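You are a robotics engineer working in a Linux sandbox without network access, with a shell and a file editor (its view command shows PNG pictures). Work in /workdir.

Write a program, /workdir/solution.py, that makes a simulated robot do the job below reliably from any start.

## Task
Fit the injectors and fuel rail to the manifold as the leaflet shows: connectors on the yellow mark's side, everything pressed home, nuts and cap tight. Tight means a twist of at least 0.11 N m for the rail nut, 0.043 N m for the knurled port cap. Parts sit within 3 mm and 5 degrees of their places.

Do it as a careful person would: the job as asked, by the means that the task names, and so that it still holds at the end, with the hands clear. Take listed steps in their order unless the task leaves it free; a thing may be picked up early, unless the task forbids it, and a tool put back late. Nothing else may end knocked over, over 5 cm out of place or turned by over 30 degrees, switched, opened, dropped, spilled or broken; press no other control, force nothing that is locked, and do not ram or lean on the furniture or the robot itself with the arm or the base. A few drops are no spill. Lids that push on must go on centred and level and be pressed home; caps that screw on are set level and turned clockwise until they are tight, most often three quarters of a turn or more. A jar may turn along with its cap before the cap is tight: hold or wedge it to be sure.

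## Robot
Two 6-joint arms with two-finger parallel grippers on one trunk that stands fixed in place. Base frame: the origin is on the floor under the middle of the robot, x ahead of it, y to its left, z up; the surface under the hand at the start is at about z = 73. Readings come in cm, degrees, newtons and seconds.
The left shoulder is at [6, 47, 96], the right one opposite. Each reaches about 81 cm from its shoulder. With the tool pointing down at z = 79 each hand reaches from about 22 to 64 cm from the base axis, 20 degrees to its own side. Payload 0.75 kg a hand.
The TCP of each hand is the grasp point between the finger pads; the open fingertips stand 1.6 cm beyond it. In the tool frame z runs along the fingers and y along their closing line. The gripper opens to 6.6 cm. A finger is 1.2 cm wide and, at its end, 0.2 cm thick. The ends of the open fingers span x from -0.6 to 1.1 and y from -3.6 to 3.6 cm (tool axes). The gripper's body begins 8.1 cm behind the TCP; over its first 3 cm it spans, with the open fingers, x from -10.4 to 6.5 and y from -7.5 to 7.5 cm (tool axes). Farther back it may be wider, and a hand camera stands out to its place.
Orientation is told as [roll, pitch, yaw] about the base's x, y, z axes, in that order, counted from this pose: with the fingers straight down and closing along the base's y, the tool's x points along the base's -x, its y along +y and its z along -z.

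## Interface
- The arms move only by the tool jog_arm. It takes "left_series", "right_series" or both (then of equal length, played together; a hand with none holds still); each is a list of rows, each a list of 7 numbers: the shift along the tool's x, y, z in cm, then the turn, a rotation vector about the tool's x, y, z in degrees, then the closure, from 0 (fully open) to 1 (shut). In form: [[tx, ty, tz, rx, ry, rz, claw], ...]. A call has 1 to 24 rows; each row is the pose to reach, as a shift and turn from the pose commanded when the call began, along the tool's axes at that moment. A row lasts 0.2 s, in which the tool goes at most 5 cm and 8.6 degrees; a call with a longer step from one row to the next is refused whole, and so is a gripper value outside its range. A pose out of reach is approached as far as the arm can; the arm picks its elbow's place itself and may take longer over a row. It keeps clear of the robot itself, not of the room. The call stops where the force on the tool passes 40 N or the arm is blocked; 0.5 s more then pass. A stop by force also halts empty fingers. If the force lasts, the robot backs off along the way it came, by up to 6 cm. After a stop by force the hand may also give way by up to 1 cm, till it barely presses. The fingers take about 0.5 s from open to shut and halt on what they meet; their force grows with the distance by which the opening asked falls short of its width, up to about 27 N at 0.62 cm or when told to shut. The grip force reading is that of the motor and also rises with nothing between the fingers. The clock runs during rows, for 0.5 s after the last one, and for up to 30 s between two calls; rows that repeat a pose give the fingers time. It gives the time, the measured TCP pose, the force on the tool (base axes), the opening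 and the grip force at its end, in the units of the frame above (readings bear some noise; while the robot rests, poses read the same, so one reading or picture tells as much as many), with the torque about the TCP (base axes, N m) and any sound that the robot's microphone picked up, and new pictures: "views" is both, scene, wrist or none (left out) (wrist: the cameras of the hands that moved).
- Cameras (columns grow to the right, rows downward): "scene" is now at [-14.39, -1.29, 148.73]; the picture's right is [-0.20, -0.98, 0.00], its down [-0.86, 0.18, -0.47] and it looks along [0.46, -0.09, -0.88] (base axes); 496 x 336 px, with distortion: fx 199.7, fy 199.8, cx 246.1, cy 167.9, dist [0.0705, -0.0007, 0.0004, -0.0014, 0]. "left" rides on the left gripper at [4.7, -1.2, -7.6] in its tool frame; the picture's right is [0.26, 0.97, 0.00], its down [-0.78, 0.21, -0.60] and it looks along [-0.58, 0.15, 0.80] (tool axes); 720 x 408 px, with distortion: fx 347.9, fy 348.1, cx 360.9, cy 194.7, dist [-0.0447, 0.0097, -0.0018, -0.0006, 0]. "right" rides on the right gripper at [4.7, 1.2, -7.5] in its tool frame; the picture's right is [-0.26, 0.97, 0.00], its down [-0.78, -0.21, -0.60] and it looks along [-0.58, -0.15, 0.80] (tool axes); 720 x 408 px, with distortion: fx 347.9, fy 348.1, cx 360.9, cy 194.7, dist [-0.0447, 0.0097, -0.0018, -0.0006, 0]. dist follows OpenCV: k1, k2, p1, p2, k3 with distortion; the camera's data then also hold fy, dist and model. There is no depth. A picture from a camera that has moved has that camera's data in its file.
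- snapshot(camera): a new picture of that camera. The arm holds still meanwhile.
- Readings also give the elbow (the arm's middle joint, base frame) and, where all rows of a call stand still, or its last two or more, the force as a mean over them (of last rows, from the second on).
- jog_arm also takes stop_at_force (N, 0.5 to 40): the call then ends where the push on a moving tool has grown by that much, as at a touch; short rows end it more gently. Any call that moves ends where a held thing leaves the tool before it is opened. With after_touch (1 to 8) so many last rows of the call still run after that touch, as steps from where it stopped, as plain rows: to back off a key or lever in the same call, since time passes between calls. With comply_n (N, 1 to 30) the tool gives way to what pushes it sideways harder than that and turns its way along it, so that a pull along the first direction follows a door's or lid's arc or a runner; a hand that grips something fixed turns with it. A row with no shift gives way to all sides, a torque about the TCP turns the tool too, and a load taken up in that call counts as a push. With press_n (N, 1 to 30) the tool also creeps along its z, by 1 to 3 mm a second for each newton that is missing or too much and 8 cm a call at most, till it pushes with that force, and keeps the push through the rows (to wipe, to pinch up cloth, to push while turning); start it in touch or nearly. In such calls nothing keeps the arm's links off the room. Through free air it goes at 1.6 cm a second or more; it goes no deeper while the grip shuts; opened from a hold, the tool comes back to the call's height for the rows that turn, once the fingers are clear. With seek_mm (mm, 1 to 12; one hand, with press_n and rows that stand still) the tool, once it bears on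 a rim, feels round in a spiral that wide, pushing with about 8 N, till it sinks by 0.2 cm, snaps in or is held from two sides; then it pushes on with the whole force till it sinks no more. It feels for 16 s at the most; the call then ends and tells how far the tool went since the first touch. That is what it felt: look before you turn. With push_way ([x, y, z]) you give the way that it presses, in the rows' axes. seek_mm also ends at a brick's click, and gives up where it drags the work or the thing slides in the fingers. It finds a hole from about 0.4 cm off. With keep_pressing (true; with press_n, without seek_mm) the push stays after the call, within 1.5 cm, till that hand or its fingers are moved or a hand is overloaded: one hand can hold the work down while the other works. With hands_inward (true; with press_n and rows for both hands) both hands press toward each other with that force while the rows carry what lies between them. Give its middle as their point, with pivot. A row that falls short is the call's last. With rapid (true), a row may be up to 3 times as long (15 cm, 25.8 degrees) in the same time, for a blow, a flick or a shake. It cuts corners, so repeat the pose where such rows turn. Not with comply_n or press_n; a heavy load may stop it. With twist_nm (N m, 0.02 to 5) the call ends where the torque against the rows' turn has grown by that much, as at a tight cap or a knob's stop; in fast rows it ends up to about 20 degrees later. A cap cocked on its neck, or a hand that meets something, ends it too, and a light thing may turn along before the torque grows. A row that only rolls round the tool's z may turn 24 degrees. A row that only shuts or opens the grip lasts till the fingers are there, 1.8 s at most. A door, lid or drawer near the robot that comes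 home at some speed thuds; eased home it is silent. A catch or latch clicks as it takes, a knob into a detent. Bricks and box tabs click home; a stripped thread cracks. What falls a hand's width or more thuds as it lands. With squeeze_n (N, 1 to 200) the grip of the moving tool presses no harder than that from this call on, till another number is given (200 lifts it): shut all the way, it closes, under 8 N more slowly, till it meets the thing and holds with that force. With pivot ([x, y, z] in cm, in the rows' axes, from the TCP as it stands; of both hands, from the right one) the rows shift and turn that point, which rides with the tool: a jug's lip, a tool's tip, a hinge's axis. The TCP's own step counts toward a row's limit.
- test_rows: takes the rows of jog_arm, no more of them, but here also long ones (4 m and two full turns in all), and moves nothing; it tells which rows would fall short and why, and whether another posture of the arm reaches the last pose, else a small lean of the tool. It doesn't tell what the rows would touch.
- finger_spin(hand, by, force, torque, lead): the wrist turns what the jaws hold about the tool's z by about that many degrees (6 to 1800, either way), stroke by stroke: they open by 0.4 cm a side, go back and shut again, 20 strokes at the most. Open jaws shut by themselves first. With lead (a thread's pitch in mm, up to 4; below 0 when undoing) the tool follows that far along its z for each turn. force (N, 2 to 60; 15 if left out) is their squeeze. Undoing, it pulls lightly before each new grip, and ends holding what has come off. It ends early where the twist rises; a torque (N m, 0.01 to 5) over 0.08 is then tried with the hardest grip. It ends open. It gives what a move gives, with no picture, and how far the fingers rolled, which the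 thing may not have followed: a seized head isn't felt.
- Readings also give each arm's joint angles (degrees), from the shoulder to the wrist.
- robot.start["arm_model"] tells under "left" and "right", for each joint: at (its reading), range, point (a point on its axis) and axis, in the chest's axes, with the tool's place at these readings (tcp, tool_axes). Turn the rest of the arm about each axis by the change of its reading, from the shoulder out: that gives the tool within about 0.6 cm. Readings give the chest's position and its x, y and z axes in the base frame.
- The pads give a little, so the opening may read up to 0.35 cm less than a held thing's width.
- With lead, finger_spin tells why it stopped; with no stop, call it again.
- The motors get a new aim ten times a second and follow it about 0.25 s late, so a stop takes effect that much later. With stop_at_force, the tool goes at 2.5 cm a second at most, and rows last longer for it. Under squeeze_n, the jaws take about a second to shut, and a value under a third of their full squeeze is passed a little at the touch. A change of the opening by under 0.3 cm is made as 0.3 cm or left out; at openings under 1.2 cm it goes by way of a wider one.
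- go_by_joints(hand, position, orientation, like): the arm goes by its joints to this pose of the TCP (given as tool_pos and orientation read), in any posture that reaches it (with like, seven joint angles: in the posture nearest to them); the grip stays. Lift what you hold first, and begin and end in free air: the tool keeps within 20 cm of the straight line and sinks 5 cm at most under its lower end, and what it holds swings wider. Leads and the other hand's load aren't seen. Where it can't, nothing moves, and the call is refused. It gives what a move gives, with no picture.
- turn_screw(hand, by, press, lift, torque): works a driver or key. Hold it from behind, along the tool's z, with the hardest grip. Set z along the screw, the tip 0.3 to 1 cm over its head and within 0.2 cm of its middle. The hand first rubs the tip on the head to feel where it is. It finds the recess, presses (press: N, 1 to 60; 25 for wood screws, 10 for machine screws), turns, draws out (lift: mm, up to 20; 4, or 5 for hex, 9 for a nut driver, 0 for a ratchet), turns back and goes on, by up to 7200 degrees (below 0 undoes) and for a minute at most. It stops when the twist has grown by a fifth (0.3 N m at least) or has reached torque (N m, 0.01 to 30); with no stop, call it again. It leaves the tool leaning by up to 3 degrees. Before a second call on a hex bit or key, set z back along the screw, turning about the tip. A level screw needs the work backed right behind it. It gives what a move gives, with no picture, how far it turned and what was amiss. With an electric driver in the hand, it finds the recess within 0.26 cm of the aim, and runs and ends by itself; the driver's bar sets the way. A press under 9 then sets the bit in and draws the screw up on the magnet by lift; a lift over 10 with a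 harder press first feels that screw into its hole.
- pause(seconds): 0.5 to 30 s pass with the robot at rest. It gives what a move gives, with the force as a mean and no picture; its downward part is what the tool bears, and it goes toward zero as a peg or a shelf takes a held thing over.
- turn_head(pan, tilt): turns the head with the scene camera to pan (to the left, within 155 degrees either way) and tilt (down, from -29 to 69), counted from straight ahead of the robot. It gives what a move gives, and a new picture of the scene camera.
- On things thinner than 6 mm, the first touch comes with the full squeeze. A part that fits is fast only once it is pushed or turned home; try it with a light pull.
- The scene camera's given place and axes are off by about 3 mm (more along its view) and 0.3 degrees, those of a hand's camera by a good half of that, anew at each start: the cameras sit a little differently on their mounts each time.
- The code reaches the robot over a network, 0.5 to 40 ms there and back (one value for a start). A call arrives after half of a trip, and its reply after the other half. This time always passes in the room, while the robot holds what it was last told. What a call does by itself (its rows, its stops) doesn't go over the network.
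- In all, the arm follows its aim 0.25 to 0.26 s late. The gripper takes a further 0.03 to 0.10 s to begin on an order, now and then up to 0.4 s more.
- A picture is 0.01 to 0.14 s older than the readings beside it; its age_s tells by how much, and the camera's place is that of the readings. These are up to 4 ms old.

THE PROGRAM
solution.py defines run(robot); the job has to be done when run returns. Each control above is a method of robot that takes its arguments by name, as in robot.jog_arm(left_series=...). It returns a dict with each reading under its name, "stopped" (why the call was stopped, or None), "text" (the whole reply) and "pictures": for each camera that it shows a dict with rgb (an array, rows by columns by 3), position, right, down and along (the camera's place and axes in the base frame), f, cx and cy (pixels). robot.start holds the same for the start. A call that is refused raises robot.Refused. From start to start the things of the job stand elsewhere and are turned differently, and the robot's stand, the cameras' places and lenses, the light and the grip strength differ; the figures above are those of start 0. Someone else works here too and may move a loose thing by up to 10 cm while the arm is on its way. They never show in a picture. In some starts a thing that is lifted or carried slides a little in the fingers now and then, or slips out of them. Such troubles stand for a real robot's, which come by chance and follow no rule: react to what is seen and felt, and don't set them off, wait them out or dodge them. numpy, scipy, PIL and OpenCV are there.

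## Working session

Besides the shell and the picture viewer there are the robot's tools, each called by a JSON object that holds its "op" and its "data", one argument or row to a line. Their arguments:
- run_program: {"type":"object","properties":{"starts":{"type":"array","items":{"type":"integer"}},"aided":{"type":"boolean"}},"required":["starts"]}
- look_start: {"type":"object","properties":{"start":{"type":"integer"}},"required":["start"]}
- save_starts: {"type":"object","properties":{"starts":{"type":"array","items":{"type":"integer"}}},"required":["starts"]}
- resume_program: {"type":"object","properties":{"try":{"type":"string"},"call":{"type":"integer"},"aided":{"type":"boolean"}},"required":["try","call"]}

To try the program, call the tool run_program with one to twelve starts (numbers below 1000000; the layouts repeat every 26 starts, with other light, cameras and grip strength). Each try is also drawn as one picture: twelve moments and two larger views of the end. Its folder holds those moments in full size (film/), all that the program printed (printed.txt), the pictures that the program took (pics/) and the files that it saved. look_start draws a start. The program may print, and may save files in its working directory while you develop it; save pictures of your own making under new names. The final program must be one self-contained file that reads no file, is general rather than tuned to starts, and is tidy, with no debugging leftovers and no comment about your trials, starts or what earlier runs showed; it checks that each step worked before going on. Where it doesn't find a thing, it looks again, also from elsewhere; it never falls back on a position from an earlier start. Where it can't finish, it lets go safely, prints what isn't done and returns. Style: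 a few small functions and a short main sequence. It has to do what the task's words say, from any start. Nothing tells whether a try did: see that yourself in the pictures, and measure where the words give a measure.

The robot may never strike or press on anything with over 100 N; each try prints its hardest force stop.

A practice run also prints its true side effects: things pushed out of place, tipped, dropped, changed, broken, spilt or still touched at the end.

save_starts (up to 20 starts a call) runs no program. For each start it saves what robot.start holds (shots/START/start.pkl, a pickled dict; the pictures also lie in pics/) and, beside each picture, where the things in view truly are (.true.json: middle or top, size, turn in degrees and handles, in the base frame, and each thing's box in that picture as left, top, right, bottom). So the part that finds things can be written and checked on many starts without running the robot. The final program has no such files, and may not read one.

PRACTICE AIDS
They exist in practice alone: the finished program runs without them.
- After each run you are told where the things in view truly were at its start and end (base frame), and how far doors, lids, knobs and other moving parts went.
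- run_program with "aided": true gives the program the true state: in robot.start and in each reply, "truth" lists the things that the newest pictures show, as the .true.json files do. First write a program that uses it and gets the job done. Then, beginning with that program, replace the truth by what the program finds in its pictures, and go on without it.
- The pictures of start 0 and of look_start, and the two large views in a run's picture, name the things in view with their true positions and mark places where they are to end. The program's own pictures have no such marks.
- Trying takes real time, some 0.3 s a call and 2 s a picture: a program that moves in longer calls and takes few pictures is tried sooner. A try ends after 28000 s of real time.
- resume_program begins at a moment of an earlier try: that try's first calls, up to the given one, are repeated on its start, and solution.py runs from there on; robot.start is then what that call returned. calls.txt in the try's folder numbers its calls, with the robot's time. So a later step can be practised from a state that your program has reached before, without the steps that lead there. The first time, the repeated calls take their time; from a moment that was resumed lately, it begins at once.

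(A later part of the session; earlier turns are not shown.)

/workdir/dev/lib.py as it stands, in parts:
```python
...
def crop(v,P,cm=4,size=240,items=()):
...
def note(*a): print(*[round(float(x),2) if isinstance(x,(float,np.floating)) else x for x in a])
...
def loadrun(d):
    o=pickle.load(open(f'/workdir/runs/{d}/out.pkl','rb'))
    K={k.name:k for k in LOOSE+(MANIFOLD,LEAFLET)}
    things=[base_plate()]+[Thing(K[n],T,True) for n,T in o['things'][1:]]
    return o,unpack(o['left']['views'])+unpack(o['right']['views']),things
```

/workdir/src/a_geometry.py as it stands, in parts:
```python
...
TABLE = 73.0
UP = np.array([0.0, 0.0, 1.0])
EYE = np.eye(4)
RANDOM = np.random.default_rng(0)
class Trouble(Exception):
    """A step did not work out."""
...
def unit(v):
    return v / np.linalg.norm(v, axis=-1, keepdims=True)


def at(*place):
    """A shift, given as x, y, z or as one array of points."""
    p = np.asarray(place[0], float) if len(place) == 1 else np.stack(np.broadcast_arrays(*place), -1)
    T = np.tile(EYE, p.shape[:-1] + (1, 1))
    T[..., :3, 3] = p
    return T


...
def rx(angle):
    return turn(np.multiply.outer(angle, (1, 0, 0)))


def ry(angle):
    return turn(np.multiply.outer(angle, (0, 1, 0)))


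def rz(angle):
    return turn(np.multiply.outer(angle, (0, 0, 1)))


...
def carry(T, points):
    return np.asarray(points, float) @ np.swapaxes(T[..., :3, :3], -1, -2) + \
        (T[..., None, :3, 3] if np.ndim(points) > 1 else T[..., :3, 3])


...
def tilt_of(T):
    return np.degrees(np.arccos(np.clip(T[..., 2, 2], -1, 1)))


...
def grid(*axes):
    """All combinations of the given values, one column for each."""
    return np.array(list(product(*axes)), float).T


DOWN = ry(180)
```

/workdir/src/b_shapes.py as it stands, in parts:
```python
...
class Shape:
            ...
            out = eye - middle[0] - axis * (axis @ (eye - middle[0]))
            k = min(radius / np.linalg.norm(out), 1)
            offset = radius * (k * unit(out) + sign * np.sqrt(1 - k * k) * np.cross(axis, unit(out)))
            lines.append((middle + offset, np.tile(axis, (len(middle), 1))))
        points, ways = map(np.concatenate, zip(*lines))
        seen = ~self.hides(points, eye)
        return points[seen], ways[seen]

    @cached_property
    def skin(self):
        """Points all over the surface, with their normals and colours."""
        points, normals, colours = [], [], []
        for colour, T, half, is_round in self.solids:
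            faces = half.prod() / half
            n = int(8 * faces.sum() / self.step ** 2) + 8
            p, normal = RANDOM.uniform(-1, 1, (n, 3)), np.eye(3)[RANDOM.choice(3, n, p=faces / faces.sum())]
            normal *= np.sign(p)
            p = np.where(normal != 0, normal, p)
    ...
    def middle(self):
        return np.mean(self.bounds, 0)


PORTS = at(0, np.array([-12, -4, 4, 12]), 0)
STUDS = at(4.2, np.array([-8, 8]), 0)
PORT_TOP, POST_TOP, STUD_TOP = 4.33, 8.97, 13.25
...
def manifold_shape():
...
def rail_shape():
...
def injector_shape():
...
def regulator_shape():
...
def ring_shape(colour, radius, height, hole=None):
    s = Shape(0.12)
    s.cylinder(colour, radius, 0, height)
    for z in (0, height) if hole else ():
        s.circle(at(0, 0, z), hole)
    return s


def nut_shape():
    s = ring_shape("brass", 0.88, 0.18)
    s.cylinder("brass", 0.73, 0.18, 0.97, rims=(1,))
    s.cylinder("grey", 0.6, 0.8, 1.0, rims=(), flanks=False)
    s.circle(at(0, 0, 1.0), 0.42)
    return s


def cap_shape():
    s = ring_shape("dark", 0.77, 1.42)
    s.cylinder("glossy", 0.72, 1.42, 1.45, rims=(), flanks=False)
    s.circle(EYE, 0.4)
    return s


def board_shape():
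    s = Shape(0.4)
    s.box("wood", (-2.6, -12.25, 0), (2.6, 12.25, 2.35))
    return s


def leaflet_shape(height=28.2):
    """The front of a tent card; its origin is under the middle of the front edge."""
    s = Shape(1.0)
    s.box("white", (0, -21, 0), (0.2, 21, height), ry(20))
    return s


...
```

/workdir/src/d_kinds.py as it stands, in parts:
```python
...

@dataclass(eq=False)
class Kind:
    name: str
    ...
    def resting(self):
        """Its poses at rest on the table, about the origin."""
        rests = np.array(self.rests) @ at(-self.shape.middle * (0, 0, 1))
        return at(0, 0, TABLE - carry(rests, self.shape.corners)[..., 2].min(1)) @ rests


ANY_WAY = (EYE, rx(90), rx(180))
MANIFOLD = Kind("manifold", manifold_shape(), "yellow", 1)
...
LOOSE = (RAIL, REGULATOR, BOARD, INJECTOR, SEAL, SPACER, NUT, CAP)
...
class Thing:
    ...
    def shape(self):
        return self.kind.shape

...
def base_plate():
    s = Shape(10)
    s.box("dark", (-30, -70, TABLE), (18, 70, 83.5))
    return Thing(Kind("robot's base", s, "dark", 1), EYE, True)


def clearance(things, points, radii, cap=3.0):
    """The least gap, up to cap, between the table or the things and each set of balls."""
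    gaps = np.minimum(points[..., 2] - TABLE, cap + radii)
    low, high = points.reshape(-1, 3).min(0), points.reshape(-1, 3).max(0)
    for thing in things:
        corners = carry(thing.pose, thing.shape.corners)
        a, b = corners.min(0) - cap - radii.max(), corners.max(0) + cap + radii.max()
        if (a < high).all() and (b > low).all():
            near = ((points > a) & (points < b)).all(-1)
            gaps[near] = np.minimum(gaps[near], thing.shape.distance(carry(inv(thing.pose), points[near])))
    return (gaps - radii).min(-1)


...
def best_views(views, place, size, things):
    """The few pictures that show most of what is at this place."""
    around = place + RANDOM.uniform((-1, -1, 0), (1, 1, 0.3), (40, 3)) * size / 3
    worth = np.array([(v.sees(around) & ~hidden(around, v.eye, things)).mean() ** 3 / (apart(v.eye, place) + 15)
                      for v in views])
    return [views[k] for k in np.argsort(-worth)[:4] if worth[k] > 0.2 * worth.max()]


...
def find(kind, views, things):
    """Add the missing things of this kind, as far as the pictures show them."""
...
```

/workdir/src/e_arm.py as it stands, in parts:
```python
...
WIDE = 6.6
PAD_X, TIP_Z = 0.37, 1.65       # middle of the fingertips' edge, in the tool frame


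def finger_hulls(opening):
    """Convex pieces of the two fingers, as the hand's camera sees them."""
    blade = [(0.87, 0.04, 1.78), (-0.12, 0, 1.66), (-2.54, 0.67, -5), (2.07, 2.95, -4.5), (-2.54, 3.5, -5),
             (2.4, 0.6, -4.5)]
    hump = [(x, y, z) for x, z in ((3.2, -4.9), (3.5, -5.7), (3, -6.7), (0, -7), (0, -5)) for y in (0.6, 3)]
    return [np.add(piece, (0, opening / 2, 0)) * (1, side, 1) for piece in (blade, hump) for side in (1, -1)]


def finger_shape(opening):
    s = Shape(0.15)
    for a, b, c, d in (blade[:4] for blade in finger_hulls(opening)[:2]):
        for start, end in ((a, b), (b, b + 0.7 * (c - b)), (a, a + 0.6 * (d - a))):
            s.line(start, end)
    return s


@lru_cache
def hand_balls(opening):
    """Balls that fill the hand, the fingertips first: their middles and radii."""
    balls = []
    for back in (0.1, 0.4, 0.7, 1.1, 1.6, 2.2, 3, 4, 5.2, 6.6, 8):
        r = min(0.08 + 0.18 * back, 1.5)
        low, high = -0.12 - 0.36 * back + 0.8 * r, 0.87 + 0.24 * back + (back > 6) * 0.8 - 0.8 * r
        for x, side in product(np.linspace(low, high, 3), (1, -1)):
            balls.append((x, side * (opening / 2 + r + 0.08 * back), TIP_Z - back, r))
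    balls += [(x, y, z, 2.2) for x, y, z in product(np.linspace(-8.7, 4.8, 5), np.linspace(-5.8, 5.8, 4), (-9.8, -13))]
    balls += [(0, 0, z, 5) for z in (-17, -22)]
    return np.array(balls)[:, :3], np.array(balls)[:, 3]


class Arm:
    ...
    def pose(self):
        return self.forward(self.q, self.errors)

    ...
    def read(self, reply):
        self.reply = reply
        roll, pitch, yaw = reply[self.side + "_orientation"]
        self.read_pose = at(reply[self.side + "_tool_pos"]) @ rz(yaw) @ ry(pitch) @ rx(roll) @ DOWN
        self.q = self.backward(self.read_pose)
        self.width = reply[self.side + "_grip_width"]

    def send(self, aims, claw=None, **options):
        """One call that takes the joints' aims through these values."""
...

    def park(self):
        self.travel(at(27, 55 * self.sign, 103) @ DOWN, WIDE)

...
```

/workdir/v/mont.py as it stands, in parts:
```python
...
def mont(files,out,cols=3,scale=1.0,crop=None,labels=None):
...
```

View /workdir/v/a.png

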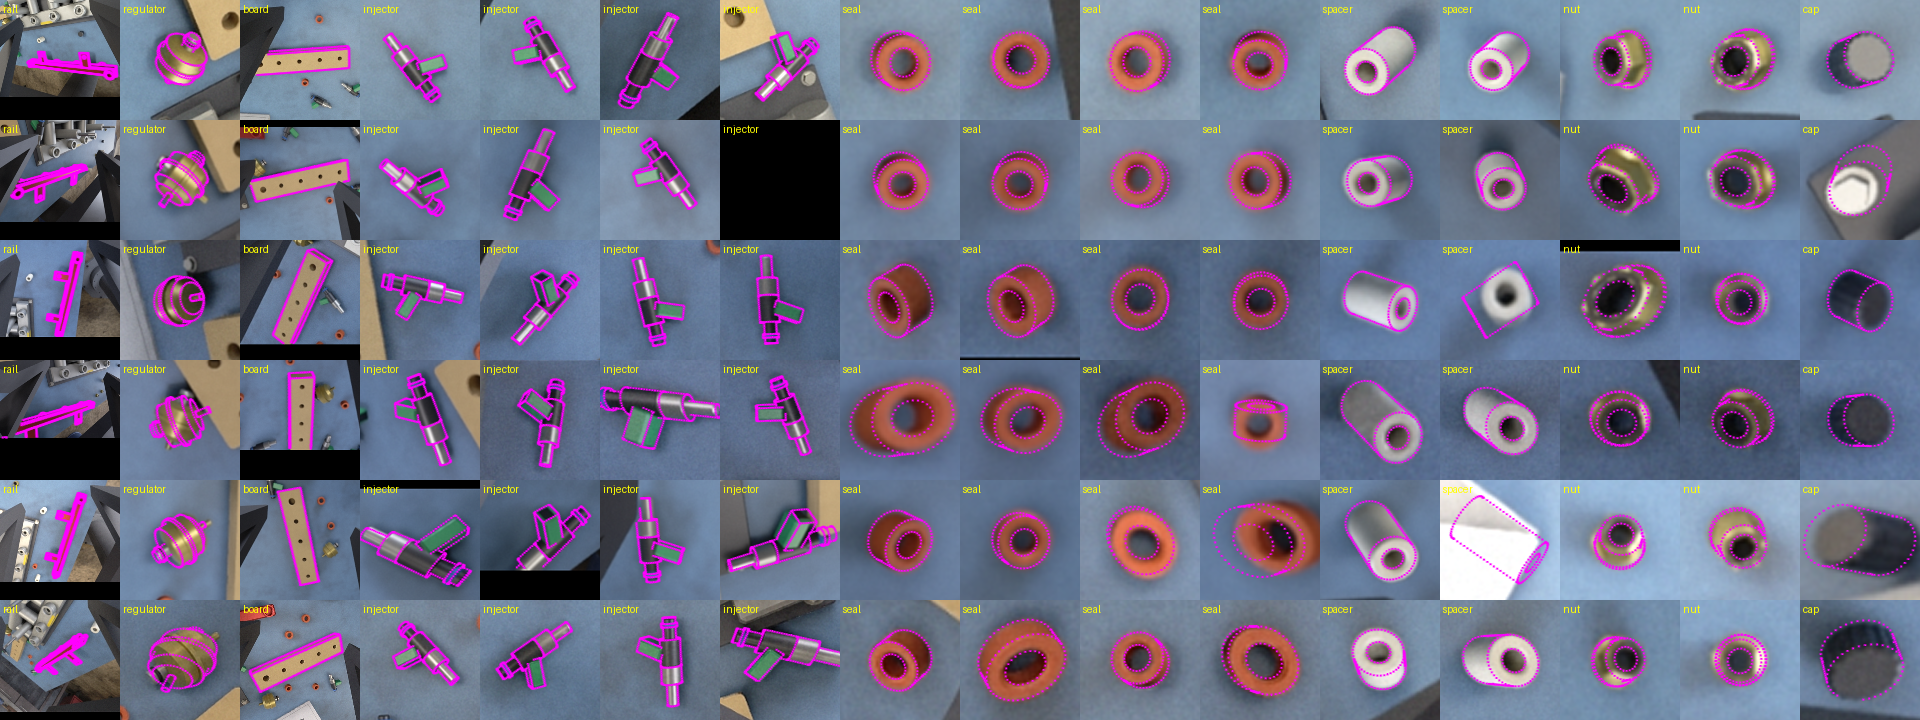

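```bash
cd /workdir && python3 - <<'E'
p='src/d_kinds.py';s=open(p).read()
a=s.index('@dataclass(eq=False)\nclass Kind');b=s.index('    @cached_property\n    def size')
s=s[:a]+'''PAD_X, TIP_Z = 0.37, 1.65       # middle of the fingertips' edge, in the tool frame


@dataclass(eq=False)
class Kind:
    name: str
    shape: Shape
    colour: str                 # the colour by which it is spotted
    count: int = 1
    rests: tuple = (EYE,)       # the ways it can lie on the table
    width: float = 0            # where it is gripped
    height: float = 0           # of that place on its axis
    below: float = 9            # how far below it the fingertips may reach
    depth: float = 0.5          # how far behind the fingertips that place lies, at most
    squeeze: float = 200
    sides: tuple = (0,)         # from which it may be gripped; one will do for a round thing
    alongs: tuple = (0,)

    @property
    def is_round(self):
        return len(self.sides) == 1

    @cached_property
    def grips(self):
        """Tool poses, in the thing's frame, that pinch it across its axis."""
        pitch, roll, side, along = grid(np.arange(0, 151, 7.5), (0, 180), self.sides, self.alongs)
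        sin, cos = np.sin(np.radians(pitch)), np.cos(np.radians(pitch))
        deep = np.clip((self.below - 0.5 * sin) / np.maximum(cos, 0.1), 0.2, self.depth)
        return at(0, along, self.height) @ rz(side) @ ry(-pitch) @ DOWN @ rz(roll) @ at(-PAD_X, 0, deep - TIP_Z)

'''+s[b:]
a=s.index('ANY_WAY =');b=s.index('LOOSE =')
s=s[:a]+'''TWO_WAYS, THREE_WAYS = (EYE, rx(90)), (EYE, rx(90), rx(180))
MANIFOLD = Kind("manifold", manifold_shape(), "yellow")
LEAFLET = Kind("leaflet", leaflet_shape(), "white")
BOARD = Kind("board", board_shape(), "wood")
RAIL = Kind("rail", rail_shape(), "red", width=2.2, height=2.2, depth=0.9, sides=(90, -90), alongs=(0, -2.5, 2.5))
REGULATOR = Kind("regulator", regulator_shape(), "brass", 1, (rx(90), rx(78), rx(107), EYE), 3.6, 3.2, 0.62)
INJECTOR = Kind("injector", injector_shape(), "green", 4, (rx(90), rx(-90), EYE), 1.1, 6.3, depth=0.45,
                sides=tuple(range(0, 360, 45)))
SEAL = Kind("seal", ring_shape("orange", 0.92, 1.05, 0.47), "orange", 4, TWO_WAYS, 1.85, 0.8, 0.38, squeeze=5)
SPACER = Kind("spacer", ring_shape("light", 0.9, 2.45, 0.41), "light", 2, TWO_WAYS, 1.8, 1.7, squeeze=12)
NUT = Kind("nut", nut_shape(), "brass", 2, THREE_WAYS, 1.45, 0.68, 0.42, squeeze=12)
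CAP = Kind("cap", cap_shape(), "glossy", 1, THREE_WAYS, 1.55, 1.0, 0.6, squeeze=12)
'''+s[b:]
s=s.replace('Thing(Kind("robot\'s base", s, "dark", 1), EYE, True)','Thing(Kind("base", s, "dark"), EYE, True)')
open(p,'w').write(s)

p='src/e_arm.py';s=open(p).read()
s=s.replace("PAD_X, TIP_Z = 0.37, 1.65       # middle of the fingertips' edge, in the tool frame\n","")
s=s.replace('''    """Balls that fill the hand, the fingertips first: their middles and radii."""''','''    """Balls that fill the hand, with a margin that grows away from the fingertips: their middles and radii."""''')
s=s.replace("TIP_Z - back, r))","TIP_Z - back, r + 0.06 * back))").replace("[(x, y, z, 2.2) for","[(x, y, z, 2.8) for").replace("(0, 0, z, 5)","(0, 0, z, 5.5)")
s=s.replace('''    def park(self):''','''    def fingers(self, opening, squeeze=200):
        """Open to this width, or with 0 shut with this force."""
        self.opening = opening
        self.send(np.tile(self.aim, (4, 1)), 1 - opening / WIDE, squeeze_n=squeeze)
        self.opening = opening or self.width

    def effort(self, poses, opening, skip=()):
        """How awkward it is to work at each tool pose; infinite if it cannot be done."""
        cost = np.full(poses.shape[:-2], np.inf)
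        good = poses[..., 2, 2] < -0.5
        T = poses[good]
        margin = np.min([self.margin(T), self.margin(at(0, 0, 3) @ T), self.margin(T @ at(0, 0, -5))], 0)
        room = np.full(len(T), -1.0)
        if (margin > 0).any():
            room[margin > 0] = self.room(T[margin > 0], opening, skip, 0.4)
        cost[good] = np.where(room > -0.15, np.maximum(1 - margin / 20, 0) ** 2 + 8 * (0.4 - room) ** 2, np.inf)
        return cost

    def park(self):''')
open(p,'w').write(s)
open('src/g_plan.py','w').write('''

# ---------------------------------------------------------------- choosing arm and grip

SPINS = rz(np.arange(0, 360, 15))


def stopovers(thing, things):
    """Free places where the thing could be put down on the table."""
    kind, n = thing.kind, 1500
    poses = at(RANDOM.uniform((25, -45, 0), (58, 45, 0), (n, 3)) * RANDOM.choice([(1, 1, 1), (1, 0.3, 1)], n)) \\
        @ rz(RANDOM.uniform(0, 360, n)) @ kind.resting[RANDOM.integers(len(kind.rests), size=n)]
    if kind in (INJECTOR, REGULATOR):
        poses = poses[tilt_of(poses) > 45]
    points = carry(poses, kind.shape.skin[0][:60])
    others = [t for t in things if t is not thing]
    free = clearance(others, points * (1, 1, 0) + (TABLE + 1.5) * UP, np.zeros(60), floor=-99) > 2.4
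    return poses[free & (points[..., 0].min(1) > 24)][:60 if kind.is_round else 150]


def plan(arms, thing, goals):
    """The next move that brings the thing to one of the goal poses, by way of the table if need be.

    Gives the arm, the thing's pose and the grip on it, the pose to put it in, and whether that is a goal.
    """
    kind, grips = thing.kind, thing.kind.grips
    spins = SPINS if kind.is_round else EYE[None]
    eyes = carry(grips, arms[0].mount[:3, 3]) - kind.height * UP
    fuss = (1 + grips[:, 2, 2]) + 0.02 * np.abs(carry(grips, (PAD_X, 0, 1))[:, 1]) ** 2

    def efforts(poses, skip=()):
        """For each pose, arm and grip: the least effort, and the variant of the pose that has it."""
        costs = np.stack([arm.effort(poses[:, :, None] @ grips, kind.width + 1.2, skip) for arm in arms], 2)
        return costs.min(1), costs.argmin(1)

    here, there = (thing.pose @ spins)[None], goals[None]
    (take, take_as), (put, put_as) = efforts(here), efforts(there, [thing])
    put = put + 1.5 * (1 - unit(eyes)[:, 2]) + fuss
    if (take + put).min() > 3:
        stops = stopovers(thing, arms[0].things)[:, None] @ spins[::2]
        costs, costs_as = efforts(stops, [thing])
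        onward = put[0]
        for _ in range(3):
            values = 3 + (costs + onward).min((1, 2))
            onward = np.minimum(put[0], (costs + values[:, None, None]).min(0) + fuss)
        put, put_as = np.r_[put, costs + values[:, None, None] + fuss], np.r_[put_as, costs_as]
        there = [*there, *stops]
    total = take + put
    k, a, g = np.unravel_index(total.argmin(), total.shape)
    note("plan", kind.name, arms[a].side, "direct" if k == 0 else "relay", "cost", take[0, a, g], put[k, a, g], "pitch", 180 - tilt_of(grips[g]), "roll", bool(grips[g][2, 0] > 0))
    if np.isinf(total.min()):
        raise Trouble(f"there is no way to get hold of the {kind.name}")
    return arms[a], here[0, take_as[0, a, g]], grips[g], there[k][put_as[k, a, g]], k == 0
''')
p='src/d_kinds.py';s=open(p).read()
s=s.replace("def clearance(things, points, radii, cap=3.0):","def clearance(things, points, radii, cap=3.0, floor=TABLE):").replace("np.minimum(points[..., 2] - TABLE, cap + radii)","np.minimum(points[..., 2] - floor, cap + radii)")
open(p,'w').write(s)
p='src/b_shapes.py';s=open(p).read()
open(p,'w').write(s)
E
cat >> dev/lib.py <<'E'
def fakearms(o,things):
    arms=[]
    for side in('left','right'):
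        A=Arm.__new__(Arm);A.side=side;A.sign=1 if side=='left' else -1;A.shoulder=np.array([6,47*A.sign,96.]);A.things=things
        A.errors=o[side]['errors'];A.mount=o[side]['mount'];A.held=None;A.opening=WIDE;arms.append(A)
    return arms
E
cat > dev/t26.py <<'E'
exec(open('/workdir/dev/lib.py').read())
import os
for d in sys.argv[1:]:
    o,views,things=loadrun(d);fn=f'runs/{d}/found.pkl';K={k.name:k for k in LOOSE}
    if not os.path.exists(fn):
        for k in LOOSE: find(k,views,things)
        pickle.dump([(t.kind.name,t.pose) for t in things[3:]],open(fn,'wb'))
    else: things+=[Thing(K[n],T) for n,T in pickle.load(open(fn,'rb'))]
    arms=fakearms(o,things);M=things[1].pose;R=M@at(0,0,8.5);print('==',d,M[:2,3])
    out=[];note=lambda *a:out.append(f'{a[2][0]}{a[3][0]} {a[5]:.1f}+{a[6]:.1f} p{a[8]:.0f}{"T" if a[10] else "u"}')
    G={SEAL:M@PORTS@at(0,0,3.8),INJECTOR:M@PORTS@at(0,0,2.9),SPACER:M@STUDS@at(0,0,POST_TOP),RAIL:R[None],NUT:R@STUDS@at(0,0,3.6),REGULATOR:[R@at(0,-14.3,3.3)],CAP:[R@at(0,14.3,3.9)]}
    for k,gs in G.items():
        t0=time.time();mine=sorted([t for t in things if t.kind is k],key=lambda t:t.middle[1])
        for t,g in zip(mine,gs):
            for n in range(4):
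                try: arm,P,grip,Q,done=plan(arms,t,g[None] if k is RAIL else g@SPINS)
                except Trouble as e: out.append('FAIL');break
                t.pose=Q
                if done: break
            t.pose=g;out.append('|')
        print(f'{k.name:9}',' '.join(out),round(time.time()-t0,1));out.clear()
E
python3 dev/t26.py 008_start0 009_start4 009_start5 009_start8 009_start21
```

```text
== 008_start0 [46.85 -4.77]
seal      lr 0.0+4.0 p8T rd 0.1+0.9 p15T | ld 0.1+1.8 p30T | ld 0.0+1.0 p22T | ld 0.0+0.9 p15T | 1.4
injector  ld inf+inf p0u FAIL | lr 0.2+4.8 p82T ld 0.4+0.5 p38T | ld inf+inf p0u FAIL | lr 1.6+4.8 p98u ld 0.4+0.2 p38T | 5.7
spacer    rd 0.0+0.1 p15T | ld 0.0+0.1 p22T | 0.2
rail      rd 0.0+0.1 p15T | 0.0
nut       rd 0.3+0.1 p15T | rd 0.2+0.3 p30T | 0.2
regulator lr 0.5+5.3 p112u rd 0.1+0.7 p60T | 0.7
cap       rd 0.0+0.4 p38T | 0.2
== 009_start4 [42.29 -4.6 ]
seal      lr 1.5+7.3 p45u lr 0.0+4.1 p8T rd 0.2+0.9 p22T | ld 0.0+1.3 p30T | ld 0.0+0.9 p22T | ld 0.0+0.9 p15T | 2.6
injector  ld inf+inf p0u FAIL | ld 0.4+2.0 p60u | ld 1.7+0.8 p60T | ld 0.6+0.4 p45T | 2.9
spacer    rd 0.0+0.1 p15T | rd 0.0+0.2 p30T | 0.2
rail      ld 0.3+0.3 p15T | 0.1
nut       rd 0.4+0.1 p15T | rd 0.1+0.1 p22T | 0.2
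regulator ld 1.0+2.2 p53u | 0.8
cap       rd 1.9+0.9 p30u | 0.1
== 009_start5 [56.95  0.32]
seal      lr 0.0+4.0 p0u rd 0.0+1.0 p22T | ld 0.8+2.9 p38u | ld 0.0+1.3 p38T | ld 0.0+1.0 p22T | 1.7
injector  lr 0.2+4.7 p90u rd 0.5+0.2 p38T | lr 1.9+5.5 p105u ld 0.4+0.7 p45T | ld 0.7+0.6 p53T | ld 0.9+0.4 p45T | 2.6
spacer    rd 0.0+0.3 p38T | rr 0.8+3.6 p45u ld 0.0+0.3 p38T | 0.9
rail      ld inf+inf p0u FAIL | 1.0
nut       rd 0.4+0.2 p30T | ld inf+inf p0u FAIL | 0.7
regulator ld inf+inf p0u FAIL | 0.4
cap       rr 0.3+3.2 p30u ld 0.0+0.1 p15T | 0.6
== 009_start8 [ 42.13 -24.93]
seal      lr 0.3+4.5 p30T rd 0.4+0.9 p22T | rd 0.3+0.9 p22T | rd 0.7+1.7 p30u | lr 0.0+5.4 p75u ld 0.0+1.7 p38T | 2.0
injector  ld inf+inf p0u FAIL | ld inf+inf p0u FAIL | ld inf+inf p0u FAIL | lr 0.4+4.8 p75T ld 0.4+0.5 p45T | 4.7
spacer    rd 0.0+0.1 p15T | rd 0.0+0.1 p15T | 0.2
rail      rd 0.0+0.1 p15T | 0.0
nut       rd 0.3+0.1 p15T | rd 0.3+0.1 p15T | 0.2
regulator lr 2.4+9.0 p150T lr 0.0+4.0 p60T rd 0.0+0.4 p45T | 1.1
cap       rd 0.0+0.1 p15T | 0.1
== 009_start21 [46.88 -9.39]
seal      lr 1.1+8.0 p90u rd 0.8+2.9 p60u | lr 0.0+3.9 p0u rd 0.0+0.9 p15T | ld 0.4+1.3 p38T | ld 0.0+0.9 p22T | 3.1
injector  ld inf+inf p0u FAIL | ld inf+inf p0u FAIL | ld 0.4+0.3 p38T | lr 1.1+4.7 p90u ld 0.4+0.2 p38T | 4.7
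spacer    rd 0.5+0.2 p30T | rd 0.0+0.2 p22T | 0.2
rail      rd 0.7+0.2 p8T | 0.0
nut       rd 0.2+0.1 p15T | rd 0.9+0.2 p30T | 0.1
regulator lr 1.4+5.4 p135T rd 0.3+0.4 p45T | 0.7
cap       rd 0.0+0.2 p30T | 0.1
```

```bash
cd /workdir && sed -i 's/sides=tuple(range(0, 360, 45))/sides=tuple(range(0, 360, 15))/' src/d_kinds.py && cat > dev/t27.py <<'E'
exec(open('/workdir/dev/lib.py').read())
ims=[]
for d in sys.argv[1:]:
    o,views,things=loadrun(d);K={k.name:k for k in LOOSE}
    things+=[Thing(K[n],T) for n,T in pickle.load(open(f'runs/{d}/found.pkl','rb'))]
    arms=fakearms(o,things)
    for t in things[3:]:
        if t.kind is BOARD: continue
        P=((t.pose@(SPINS if t.kind.is_round else EYE[None]))[:,None]@t.kind.grips).reshape(-1,4,4)
        c=np.array([a.effort(P,t.kind.width+1.2) for a in arms])
        if c.min()>1.2:
            P=P[P[:,2,2]<-0.5];a=arms[t.middle[1]<0];m=a.margin(P);r=a.room(P,t.kind.width+1.2,cap=0.4)
            print(d,t.kind.name,t.middle,'axis',t.pose[:3,2],'cost',c.min().round(2),'n',np.isfinite(c).sum(),'best room if reach',r[m>0].max().round(2) if (m>0).any() else None,'best margin if room',m[r>-0.15].max().round(1) if (r>-.15).any() else None)
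            v=best_views(views,t.middle,6,things[:3])[0];ims.append(crop(v,t.middle,8,240,[(t.shape,t.pose)]))
mont(ims,'v/a.png',7)
E
python3 dev/t27.py 008_start0 009_start4 009_start5 009_start8 009_start21
```

```text
Traceback (most recent call last):
  File "/workdir/dev/t27.py", line 12, in <module>
    P=P[P[:,2,2]<-0.5];a=arms[t.middle[1]<0];m=a.margin(P);r=a.room(P,t.kind.width+1.2,cap=0.4)
                         ~~~~^^^^^^^^^^^^^^^
TypeError: list indices must be integers or slices, not numpy.bool
```

View /workdir/v/a.png

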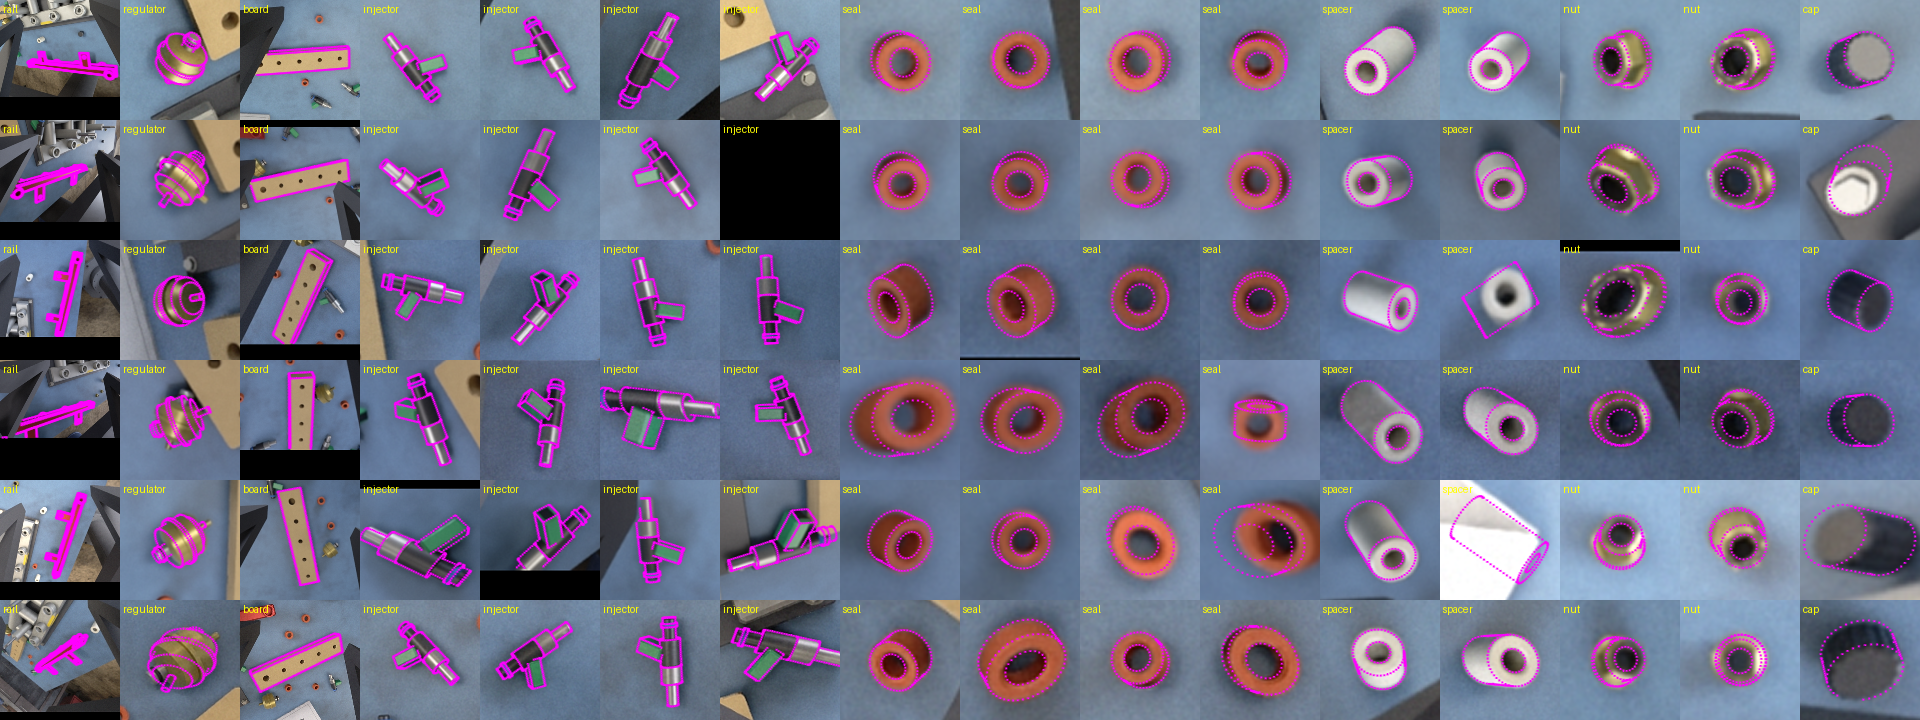

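```bash
cd /workdir && sed -i 's/arms\[t.middle\[1\]<0\]/arms[int(t.middle[1]<0)]/' dev/t27.py && python3 dev/t27.py 008_start0 009_start4 009_start5 009_start8 009_start21
```

```text
008_start0 injector [62.79 41.62 73.86] axis [ 0.68  0.73 -0.01] cost 1.62 n 6 best room if reach 0.08 best margin if room 8.1
008_start0 injector [67.56 31.72 73.81] axis [-0.61 -0.79  0.  ] cost 1.46 n 11 best room if reach 0.04 best margin if room 10.4
008_start0 injector [55.58 13.48 74.21] axis [ 0.92  0.34 -0.17] cost inf n 0 best room if reach -0.32 best margin if room -13.8
009_start4 injector [49.7   9.91 73.79] axis [-0.93  0.37 -0.  ] cost inf n 0 best room if reach -0.54 best margin if room None
009_start4 seal [71.32 20.72 73.33] axis [ 0.07 -0.01  1.  ] cost 1.52 n 9 best room if reach 0.13 best margin if room 2.7
009_start4 cap [ 53.3  -20.23  73.68] axis [0. 0. 1.] cost 1.87 n 9 best room if reach 0.04 best margin if room 12.6
009_start5 regulator [68.53 18.54 74.94] axis [-1.    0.01 -0.  ] cost 1.24 n 4 best room if reach 0.19 best margin if room 5.0
009_start5 injector [57.25 29.04 73.77] axis [ 0.94 -0.35  0.  ] cost 1.62 n 10 best room if reach 0.03 best margin if room 19.4
009_start5 nut [61.54 22.54 73.58] axis [ 0.21  0.8  -0.57] cost inf n 0 best room if reach -1.1 best margin if room None
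009_start8 regulator [53.58 15.42 74.78] axis [-0.57 -0.43 -0.7 ] cost 2.35 n 1 best room if reach -0.12 best margin if room 10.9
009_start8 injector [ 58.88 -17.04  73.79] axis [ 0.01  1.   -0.  ] cost 2.02 n 1 best room if reach -0.01 best margin if room 3.7
009_start8 injector [56.3  -2.15 73.74] axis [-0.23 -0.97  0.  ] cost 1.2 n 3 best room if reach 0.14 best margin if room 6.3
009_start8 injector [64.22 -6.63 73.76] axis [ 0.13  0.99 -0.01] cost inf n 0 best room if reach None best margin if room -13.6
009_start21 regulator [59.96 11.57 74.96] axis [ 0.16 -0.94 -0.3 ] cost 1.31 n 6 best room if reach 0.18 best margin if room 5.6
009_start21 injector [65.77 31.93 73.74] axis [1.   0.09 0.01] cost inf n 0 best room if reach -0.21 best margin if room -1.5
009_start21 injector [47.88  9.64 73.82] axis [ 0.79 -0.61  0.  ] cost inf n 0 best room if reach -0.41 best margin if room None
```

```bash
cd /workdir && python3 - <<'E'
p='src/d_kinds.py';s=open(p).read()
a=s.index('@dataclass(eq=False)\nclass Kind');b=s.index('    @cached_property\n    def size')
s=s[:a]+'''class Hold:
    """A place where a thing can be pinched across the z axis of a frame, and the tool poses that do so.

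    The fingertips reach past the place by at most depth, and along the axis by at most below.
    """

    def __init__(self, frame, width, below=9, depth=0.45, sides=(0,)):
        pitch, roll, side = grid(np.arange(0, 151, 7.5), (0, 180), sides)
        sin, cos = np.sin(np.radians(pitch)), np.cos(np.radians(pitch))
        deep = np.clip((below - 0.5 * sin) / np.maximum(cos, 0.1), 0.2, depth)
        self.grips = frame @ rz(side) @ ry(-pitch) @ DOWN @ rz(roll) @ at(-PAD_X, 0, deep - TIP_Z)
        self.width = width


@dataclass(eq=False)
class Kind:
    name: str
    shape: Shape
    colour: str                 # the colour by which it is spotted
    count: int = 1
    rests: tuple = (EYE,)       # the ways it can lie on the table
    holds: tuple = ()           # for fitting it
    spare_holds: tuple = ()     # only for moving it on the table
    squeeze: float = 200
    is_round: bool = True

'''+s[b:]
a=s.index('RAIL = Kind');b=s.index('LOOSE =')
s=s[:a]+'''RAIL = Kind("rail", rail_shape(), "red", is_round=False,
            holds=[Hold(at(0, y, 2.2), 2.2, depth=0.9, sides=(90, -90)) for y in (0, -2.5, 2.5, -5, 5)])
REGULATOR = Kind("regulator", regulator_shape(), "brass", 1, (rx(90), rx(78), rx(107), EYE),
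                 [Hold(at(0, 0, 3.2), 3.65, 0.62)], [Hold(at(0, 0, 2.4), 4.15, depth=0.9)])
INJECTOR = Kind("injector", injector_shape(), "green", 4, (rx(90), rx(-90), EYE),
                [Hold(at(0, 0, 6.3), 1.25, sides=range(0, 360, 15))],
                [Hold(at(0, 0, 2.45), 1.65, depth=0.35, sides=(75, 90, 105, -75, -90, -105)),
                 Hold(at(0, 0, 3.92) @ ry(110) @ at(0, 0, -2), 1.1, depth=0.35, sides=(90, -90))], is_round=False)
SEAL = Kind("seal", ring_shape("orange", 0.92, 1.05, 0.47), "orange", 4, TWO_WAYS,
            [Hold(at(0, 0, 0.8), 1.85, 0.38)], squeeze=5)
SPACER = Kind("spacer", ring_shape("light", 0.9, 2.45, 0.41), "light", 2, TWO_WAYS, [Hold(at(0, 0, 1.7), 1.8)])
NUT = Kind("nut", nut_shape(), "brass", 2, THREE_WAYS, [Hold(at(0, 0, 0.68), 1.5, 0.42)])
CAP = Kind("cap", cap_shape(), "glossy", 1, THREE_WAYS, [Hold(at(0, 0, 1.0), 1.55, 0.6)])
'''+s[b:]
open(p,'w').write(s)
p='src/g_plan.py';s=open(p).read()
s=s[:s.index('def plan')]+'''@dataclass
class Move:
    arm: Arm
    opening: float
    source: np.ndarray      # the thing's pose now; a round thing may count as turned about its axis
    grip: np.ndarray
    target: np.ndarray
    is_last: bool


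def plan(arms, thing, goals):
    """The next move that brings the thing to one of the goal poses, by way of the table if need be."""
    kind, holds = thing.kind, [*thing.kind.holds, *thing.kind.spare_holds]
    grips = np.concatenate([hold.grips for hold in holds])
    which = np.concatenate([[k] * len(hold.grips) for k, hold in enumerate(holds)])
    spins = SPINS if kind.is_round else EYE[None]

    def efforts(poses, skip=()):
        """For each row of poses, each arm and each grip: the least effort, and the pose that has it."""
        costs = np.stack([np.concatenate([arm.effort(poses[:, :, None] @ hold.grips, hold.width + SLACK, skip)
                                          for hold in holds], 2) for arm in arms], 2)
        return costs.min(1), costs.argmin(1)

    here, there = (thing.pose @ spins)[None], goals[None]
    (take, take_as), (put, put_as) = efforts(here), efforts(there, [thing])
    pads = carry(grips, (PAD_X, 0, 1.2))
    fuss = 0.1 * pads[:, 1] ** 2 * (kind is RAIL)
    askew = 2.5 + grips[:, 2, 2] - 1.5 * unit(carry(grips, arms[0].mount[:3, 3]) - pads)[:, 2]
    put = np.where(which < len(kind.holds), put + fuss + askew, np.inf)
    if (take + put).min() > 3:
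        stops = stopovers(thing, arms[0].things)[:, None] @ spins[::2]
        costs, costs_as = efforts(stops, [thing])
        costs, onward = costs + fuss, put[0]
        for _ in range(3):
            values = 3 + (costs + onward).min((1, 2))[:, None, None]
            onward = np.minimum(put[0], (costs + values).min(0))
        put, put_as, there = np.r_[put, costs + values], np.r_[put_as, costs_as], [*there, *stops]
    total = take + put
    k, a, g = np.unravel_index(total.argmin(), total.shape)
    if np.isinf(total.min()):
        raise Trouble(f"there is no way to get hold of the {kind.name}")
    note("plan", kind.name, arms[a].side, "direct" if k == 0 else "relay", "cost", take[0, a, g], put[k, a, g], "pitch", 180 - tilt_of(grips[g]), "top", bool(grips[g][2, 0] > 0), "hold", which[g])
    return Move(arms[a], holds[which[g]].width + SLACK, here[0, take_as[0, a, g]], grips[g],
                there[k][put_as[k, a, g]], k == 0)
'''
s=s.replace("SPINS = rz(np.arange(0, 360, 15))\n","SPINS = rz(np.arange(0, 360, 15))\nSLACK = 1.0     # how much wider than a thing the fingers open\n")
open(p,'w').write(s)
s=open('dev/t26.py').read()
s=s.replace("arm,P,grip,Q,done=plan(arms,t,g[None] if k is RAIL else g@SPINS)","m=plan(arms,t,g[None] if k is RAIL else g@SPINS);Q,done=m.target,m.is_last").replace('else "u"}','else "u"}{a[12] or ""}')
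open('dev/t26.py','w').write(s)
E
python3 dev/t26.py 008_start0 009_start4 009_start5 009_start8 009_start21 009_start11 009_start18 009_start22 | grep -E "==|inject|rail|regul|FAIL"
```

```text
== 008_start0 [46.85 -4.77]
injector  lr 0.4+5.5 p98T1 rd 0.9+0.7 p60T | ld 2.2+0.9 p60T | ld 2.4+0.7 p60T | lr 0.1+3.7 p112T1 ld 0.4+0.2 p38T | 21.9
rail      rd 0.0+0.1 p15T | 0.1
regulator lr 0.3+3.1 p120u rd 0.0+0.1 p22T | 1.2
== 009_start4 [42.29 -4.6 ]
injector  FAIL | ld 0.4+2.0 p60u | ld 1.4+0.8 p60T | ld 0.6+0.4 p45T | 11.0
rail      ld 0.4+0.2 p22T | 0.1
regulator ld 1.0+2.2 p53u | 1.3
== 009_start5 [56.95  0.32]
injector  lr 0.0+3.8 p90u1 rd 0.5+0.2 p38T | lr 0.0+3.9 p90u1 rd 0.5+0.3 p38T | ld 0.7+0.6 p53T | ld 0.9+0.4 p45T | 9.1
rail      FAIL | 1.4
nut       rd 0.4+0.2 p30T | FAIL | 0.5
regulator FAIL | 0.7
== 009_start8 [ 42.13 -24.93]
injector  rr 0.7+5.1 p105u1 rd 1.1+0.8 p60T | FAIL | rr 1.2+4.9 p68T rd 0.6+0.6 p53T | rr 0.0+4.3 p75u rd 0.5+0.6 p53T | 20.1
rail      rd 0.0+0.1 p15T | 0.1
regulator lr 0.6+3.8 p150T1 rd 0.3+0.6 p53T | 1.0
== 009_start21 [46.88 -9.39]
injector  lr 0.0+4.1 p105u1 rd 0.3+0.8 p60T | lr 0.4+4.4 p112T1 ld 0.4+1.0 p53T | ld 0.4+0.3 p38T | lr 0.2+3.7 p98u1 ld 0.4+0.2 p38T | 21.0
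rail      rd 0.7+0.2 p8T | 0.1
regulator lr 1.1+3.2 p142u rd 0.1+0.2 p30T | 1.2
== 009_start11 [ 41.77 -14.94]
injector  lr 2.7+12.0 p68u1 lr 0.0+4.2 p98u1 rd 0.5+0.8 p60T | ld 1.0+1.6 p60T | lr 0.3+3.8 p82T1 ld 0.4+0.4 p38T | 15.3
rail      rd 0.0+0.1 p15T | 0.1
regulator rd 0.9+0.8 p60T | 0.2
== 009_start18 [47.51 -0.11]
injector  ld 1.9+1.0 p53T | lr 0.8+3.7 p75T1 ld 0.4+0.3 p38T | ld 0.7+0.4 p45T | ld 0.3+0.2 p38T | 9.2
rail      rd 0.0+0.2 p22T | 0.1
nut       rd 0.3+0.1 p15T | FAIL | 0.8
regulator ld 0.1+0.8 p53T | 0.1
cap       FAIL | 0.7
== 009_start22 [41.93 -4.91]
injector  rr 0.2+3.7 p105T1 rd 0.4+0.2 p38T | ld 0.0+0.3 p30T | lr 0.0+3.7 p98T1 ld 0.4+0.2 p38T | ld 0.3+0.2 p38T | 14.2
rail      rd 0.0+0.1 p15T | 0.1
regulator ld 0.1+1.3 p60T | 0.2
```

```bash
cd /workdir && wc -l src/*.py && sed -n '/def send/,/def viewpoints/p' src/e_arm.py
```

```text
   95 src/a_geometry.py
  218 src/b_shapes.py
  202 src/c_vision.py
  197 src/d_kinds.py
  236 src/e_arm.py
   86 src/f_bench.py
   65 src/g_plan.py
 1099 total
    def send(self, aims, claw=None, **options):
        """One call that takes the joints' aims through these values."""
        claw = (1.0 if self.held else 1 - self.opening / WIDE) if claw is None else claw
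        steps = inv(self.forward(self.aim)) @ self.forward(aims)
        rows = np.c_[steps[:, :3, 3], rotation_of(steps), np.full(len(aims), claw)]
        before = self.q
        self.read(self.robot.jog_arm(**{self.side + "_series": rows.tolist()}, **options))
        moved = np.sign(self.q - before) * (np.abs(self.q - before) > 0.15)
        self.aim = aims[-1] + 0.3 * np.abs(moved) * (self.q + moved * PLAY - aims[-1])
        if self.reply["stopped"] or "press_n" in options:
            self.aim = self.q.copy()

    def follow(self, path, pace=3.5, **options):
        """Take the joints along a dense path, with each aim a little ahead to make up for friction."""
        poses = self.forward(np.r_[[self.q], path])
        steps = inv(poses[:-1]) @ poses[1:]
        effort = np.cumsum(np.maximum(np.linalg.norm(steps[:, :3, 3], axis=1) / pace,
                                      np.linalg.norm(rotation_of(steps), axis=1) / min(6.5, 4 * pace)))
        marks = np.linspace(0, effort[-1], int(effort[-1]) + 2)
        path = np.array([np.interp(marks, np.r_[0, effort], joint) for joint in np.r_[[self.q], path].T]).T
        aims = path[1:] + PLAY * np.clip(np.diff(path, axis=0) / 0.06, -1, 1)
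        for part in np.array_split(aims, (len(aims) + 23) // 24):
            self.send(part, **options)
            if self.reply["stopped"]:
                return

    def slide(self, T, pace=1.5, **options):
        """Move the tool in a straight line."""
        start, share = self.pose, np.linspace(0, 1, 21)[1:, None]
        way = np.r_[rotation_of(T @ inv(start)), T[:3, 3] - start[:3, 3]]
        path = twist(share * way, start[:3, 3]) @ start
        if self.margin(path).min() < min(self.margin(start), 0) - 6:
            raise Trouble(f"the {self.side} arm cannot reach that far")
        self.follow(self.joints(path), pace, **options)

    def settle(self, T, within=0.06):
        """Correct until the readings show the fingertips at their place."""
        for _ in range(8):
            if apart(self.pose[:3, 3], T[:3, 3]) < within:
                break
            self.slide(T)

    def travel(self, T, opening=None):
        """Go to a pose by the joints, lifting the arm over whatever is in the way."""
        wider = max(self.opening, opening or 0)
        goal, lift = self.joints(T), np.array([0, -7, 0, 0, 0, 0])
        need = min(2.5, *self.room(np.array([self.pose, T]), wider)) - 0.2
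        routes = []
        for up, down in sorted(product(range(6), repeat=2), key=sum):
            stops = [self.q, self.q + up * lift, goal + down * lift, goal]
            path = np.concatenate([np.linspace(a, b, int(np.abs(b - a).max() / 2) + 2)[1:]
                                   for a, b in zip(stops, stops[1:])])
            routes.append((self.room(self.forward(path, self.errors), wider).min(), path))
            if routes[-1][0] > need:
                break
        self.opening = opening or self.opening
        self.follow(max(routes, key=lambda route: route[0])[1], 2.5 if self.held else 3.5)
        if self.reply["stopped"]:
            raise Trouble(f"the {self.side} arm was stopped: {self.reply['stopped']}")

    def fingers(self, opening, squeeze=200):
        """Open to this width, or with 0 shut with this force."""
        self.opening = opening
        self.send(np.tile(self.aim, (4, 1)), 1 - opening / WIDE, squeeze_n=squeeze)
        self.opening = opening or self.width

    def effort(self, poses, opening, skip=()):
        """How awkward it is to work at each tool pose; infinite if it cannot be done."""
        cost = np.full(poses.shape[:-2], np.inf)
        good = poses[..., 2, 2] < -0.5
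        T = poses[good]
        margin = np.min([self.margin(T), self.margin(at(0, 0, 3) @ T), self.margin(T @ at(0, 0, -5))], 0)
        room = np.full(len(T), -1.0)
        if (margin > 0).any():
            room[margin > 0] = self.room(T[margin > 0], opening, skip, 0.4)
        cost[good] = np.where(room > -0.15, np.maximum(1 - margin / 20, 0) ** 2 + 8 * (0.4 - room) ** 2, np.inf)
        return cost

    def park(self):
        self.travel(at(27, 55 * self.sign, 103) @ DOWN, WIDE)

    # ------------------------------------------------ looking

    def snap(self):
        view = View(self.robot.snapshot(camera=self.side)["pictures"][self.side])
        view.pose = self.pose @ self.mount
        view.free = view.without(finger_hulls(self.width), self.pose)
        view.q = self.q
        return view

    def viewpoints(self, point, distance, least_room=2.5):
```

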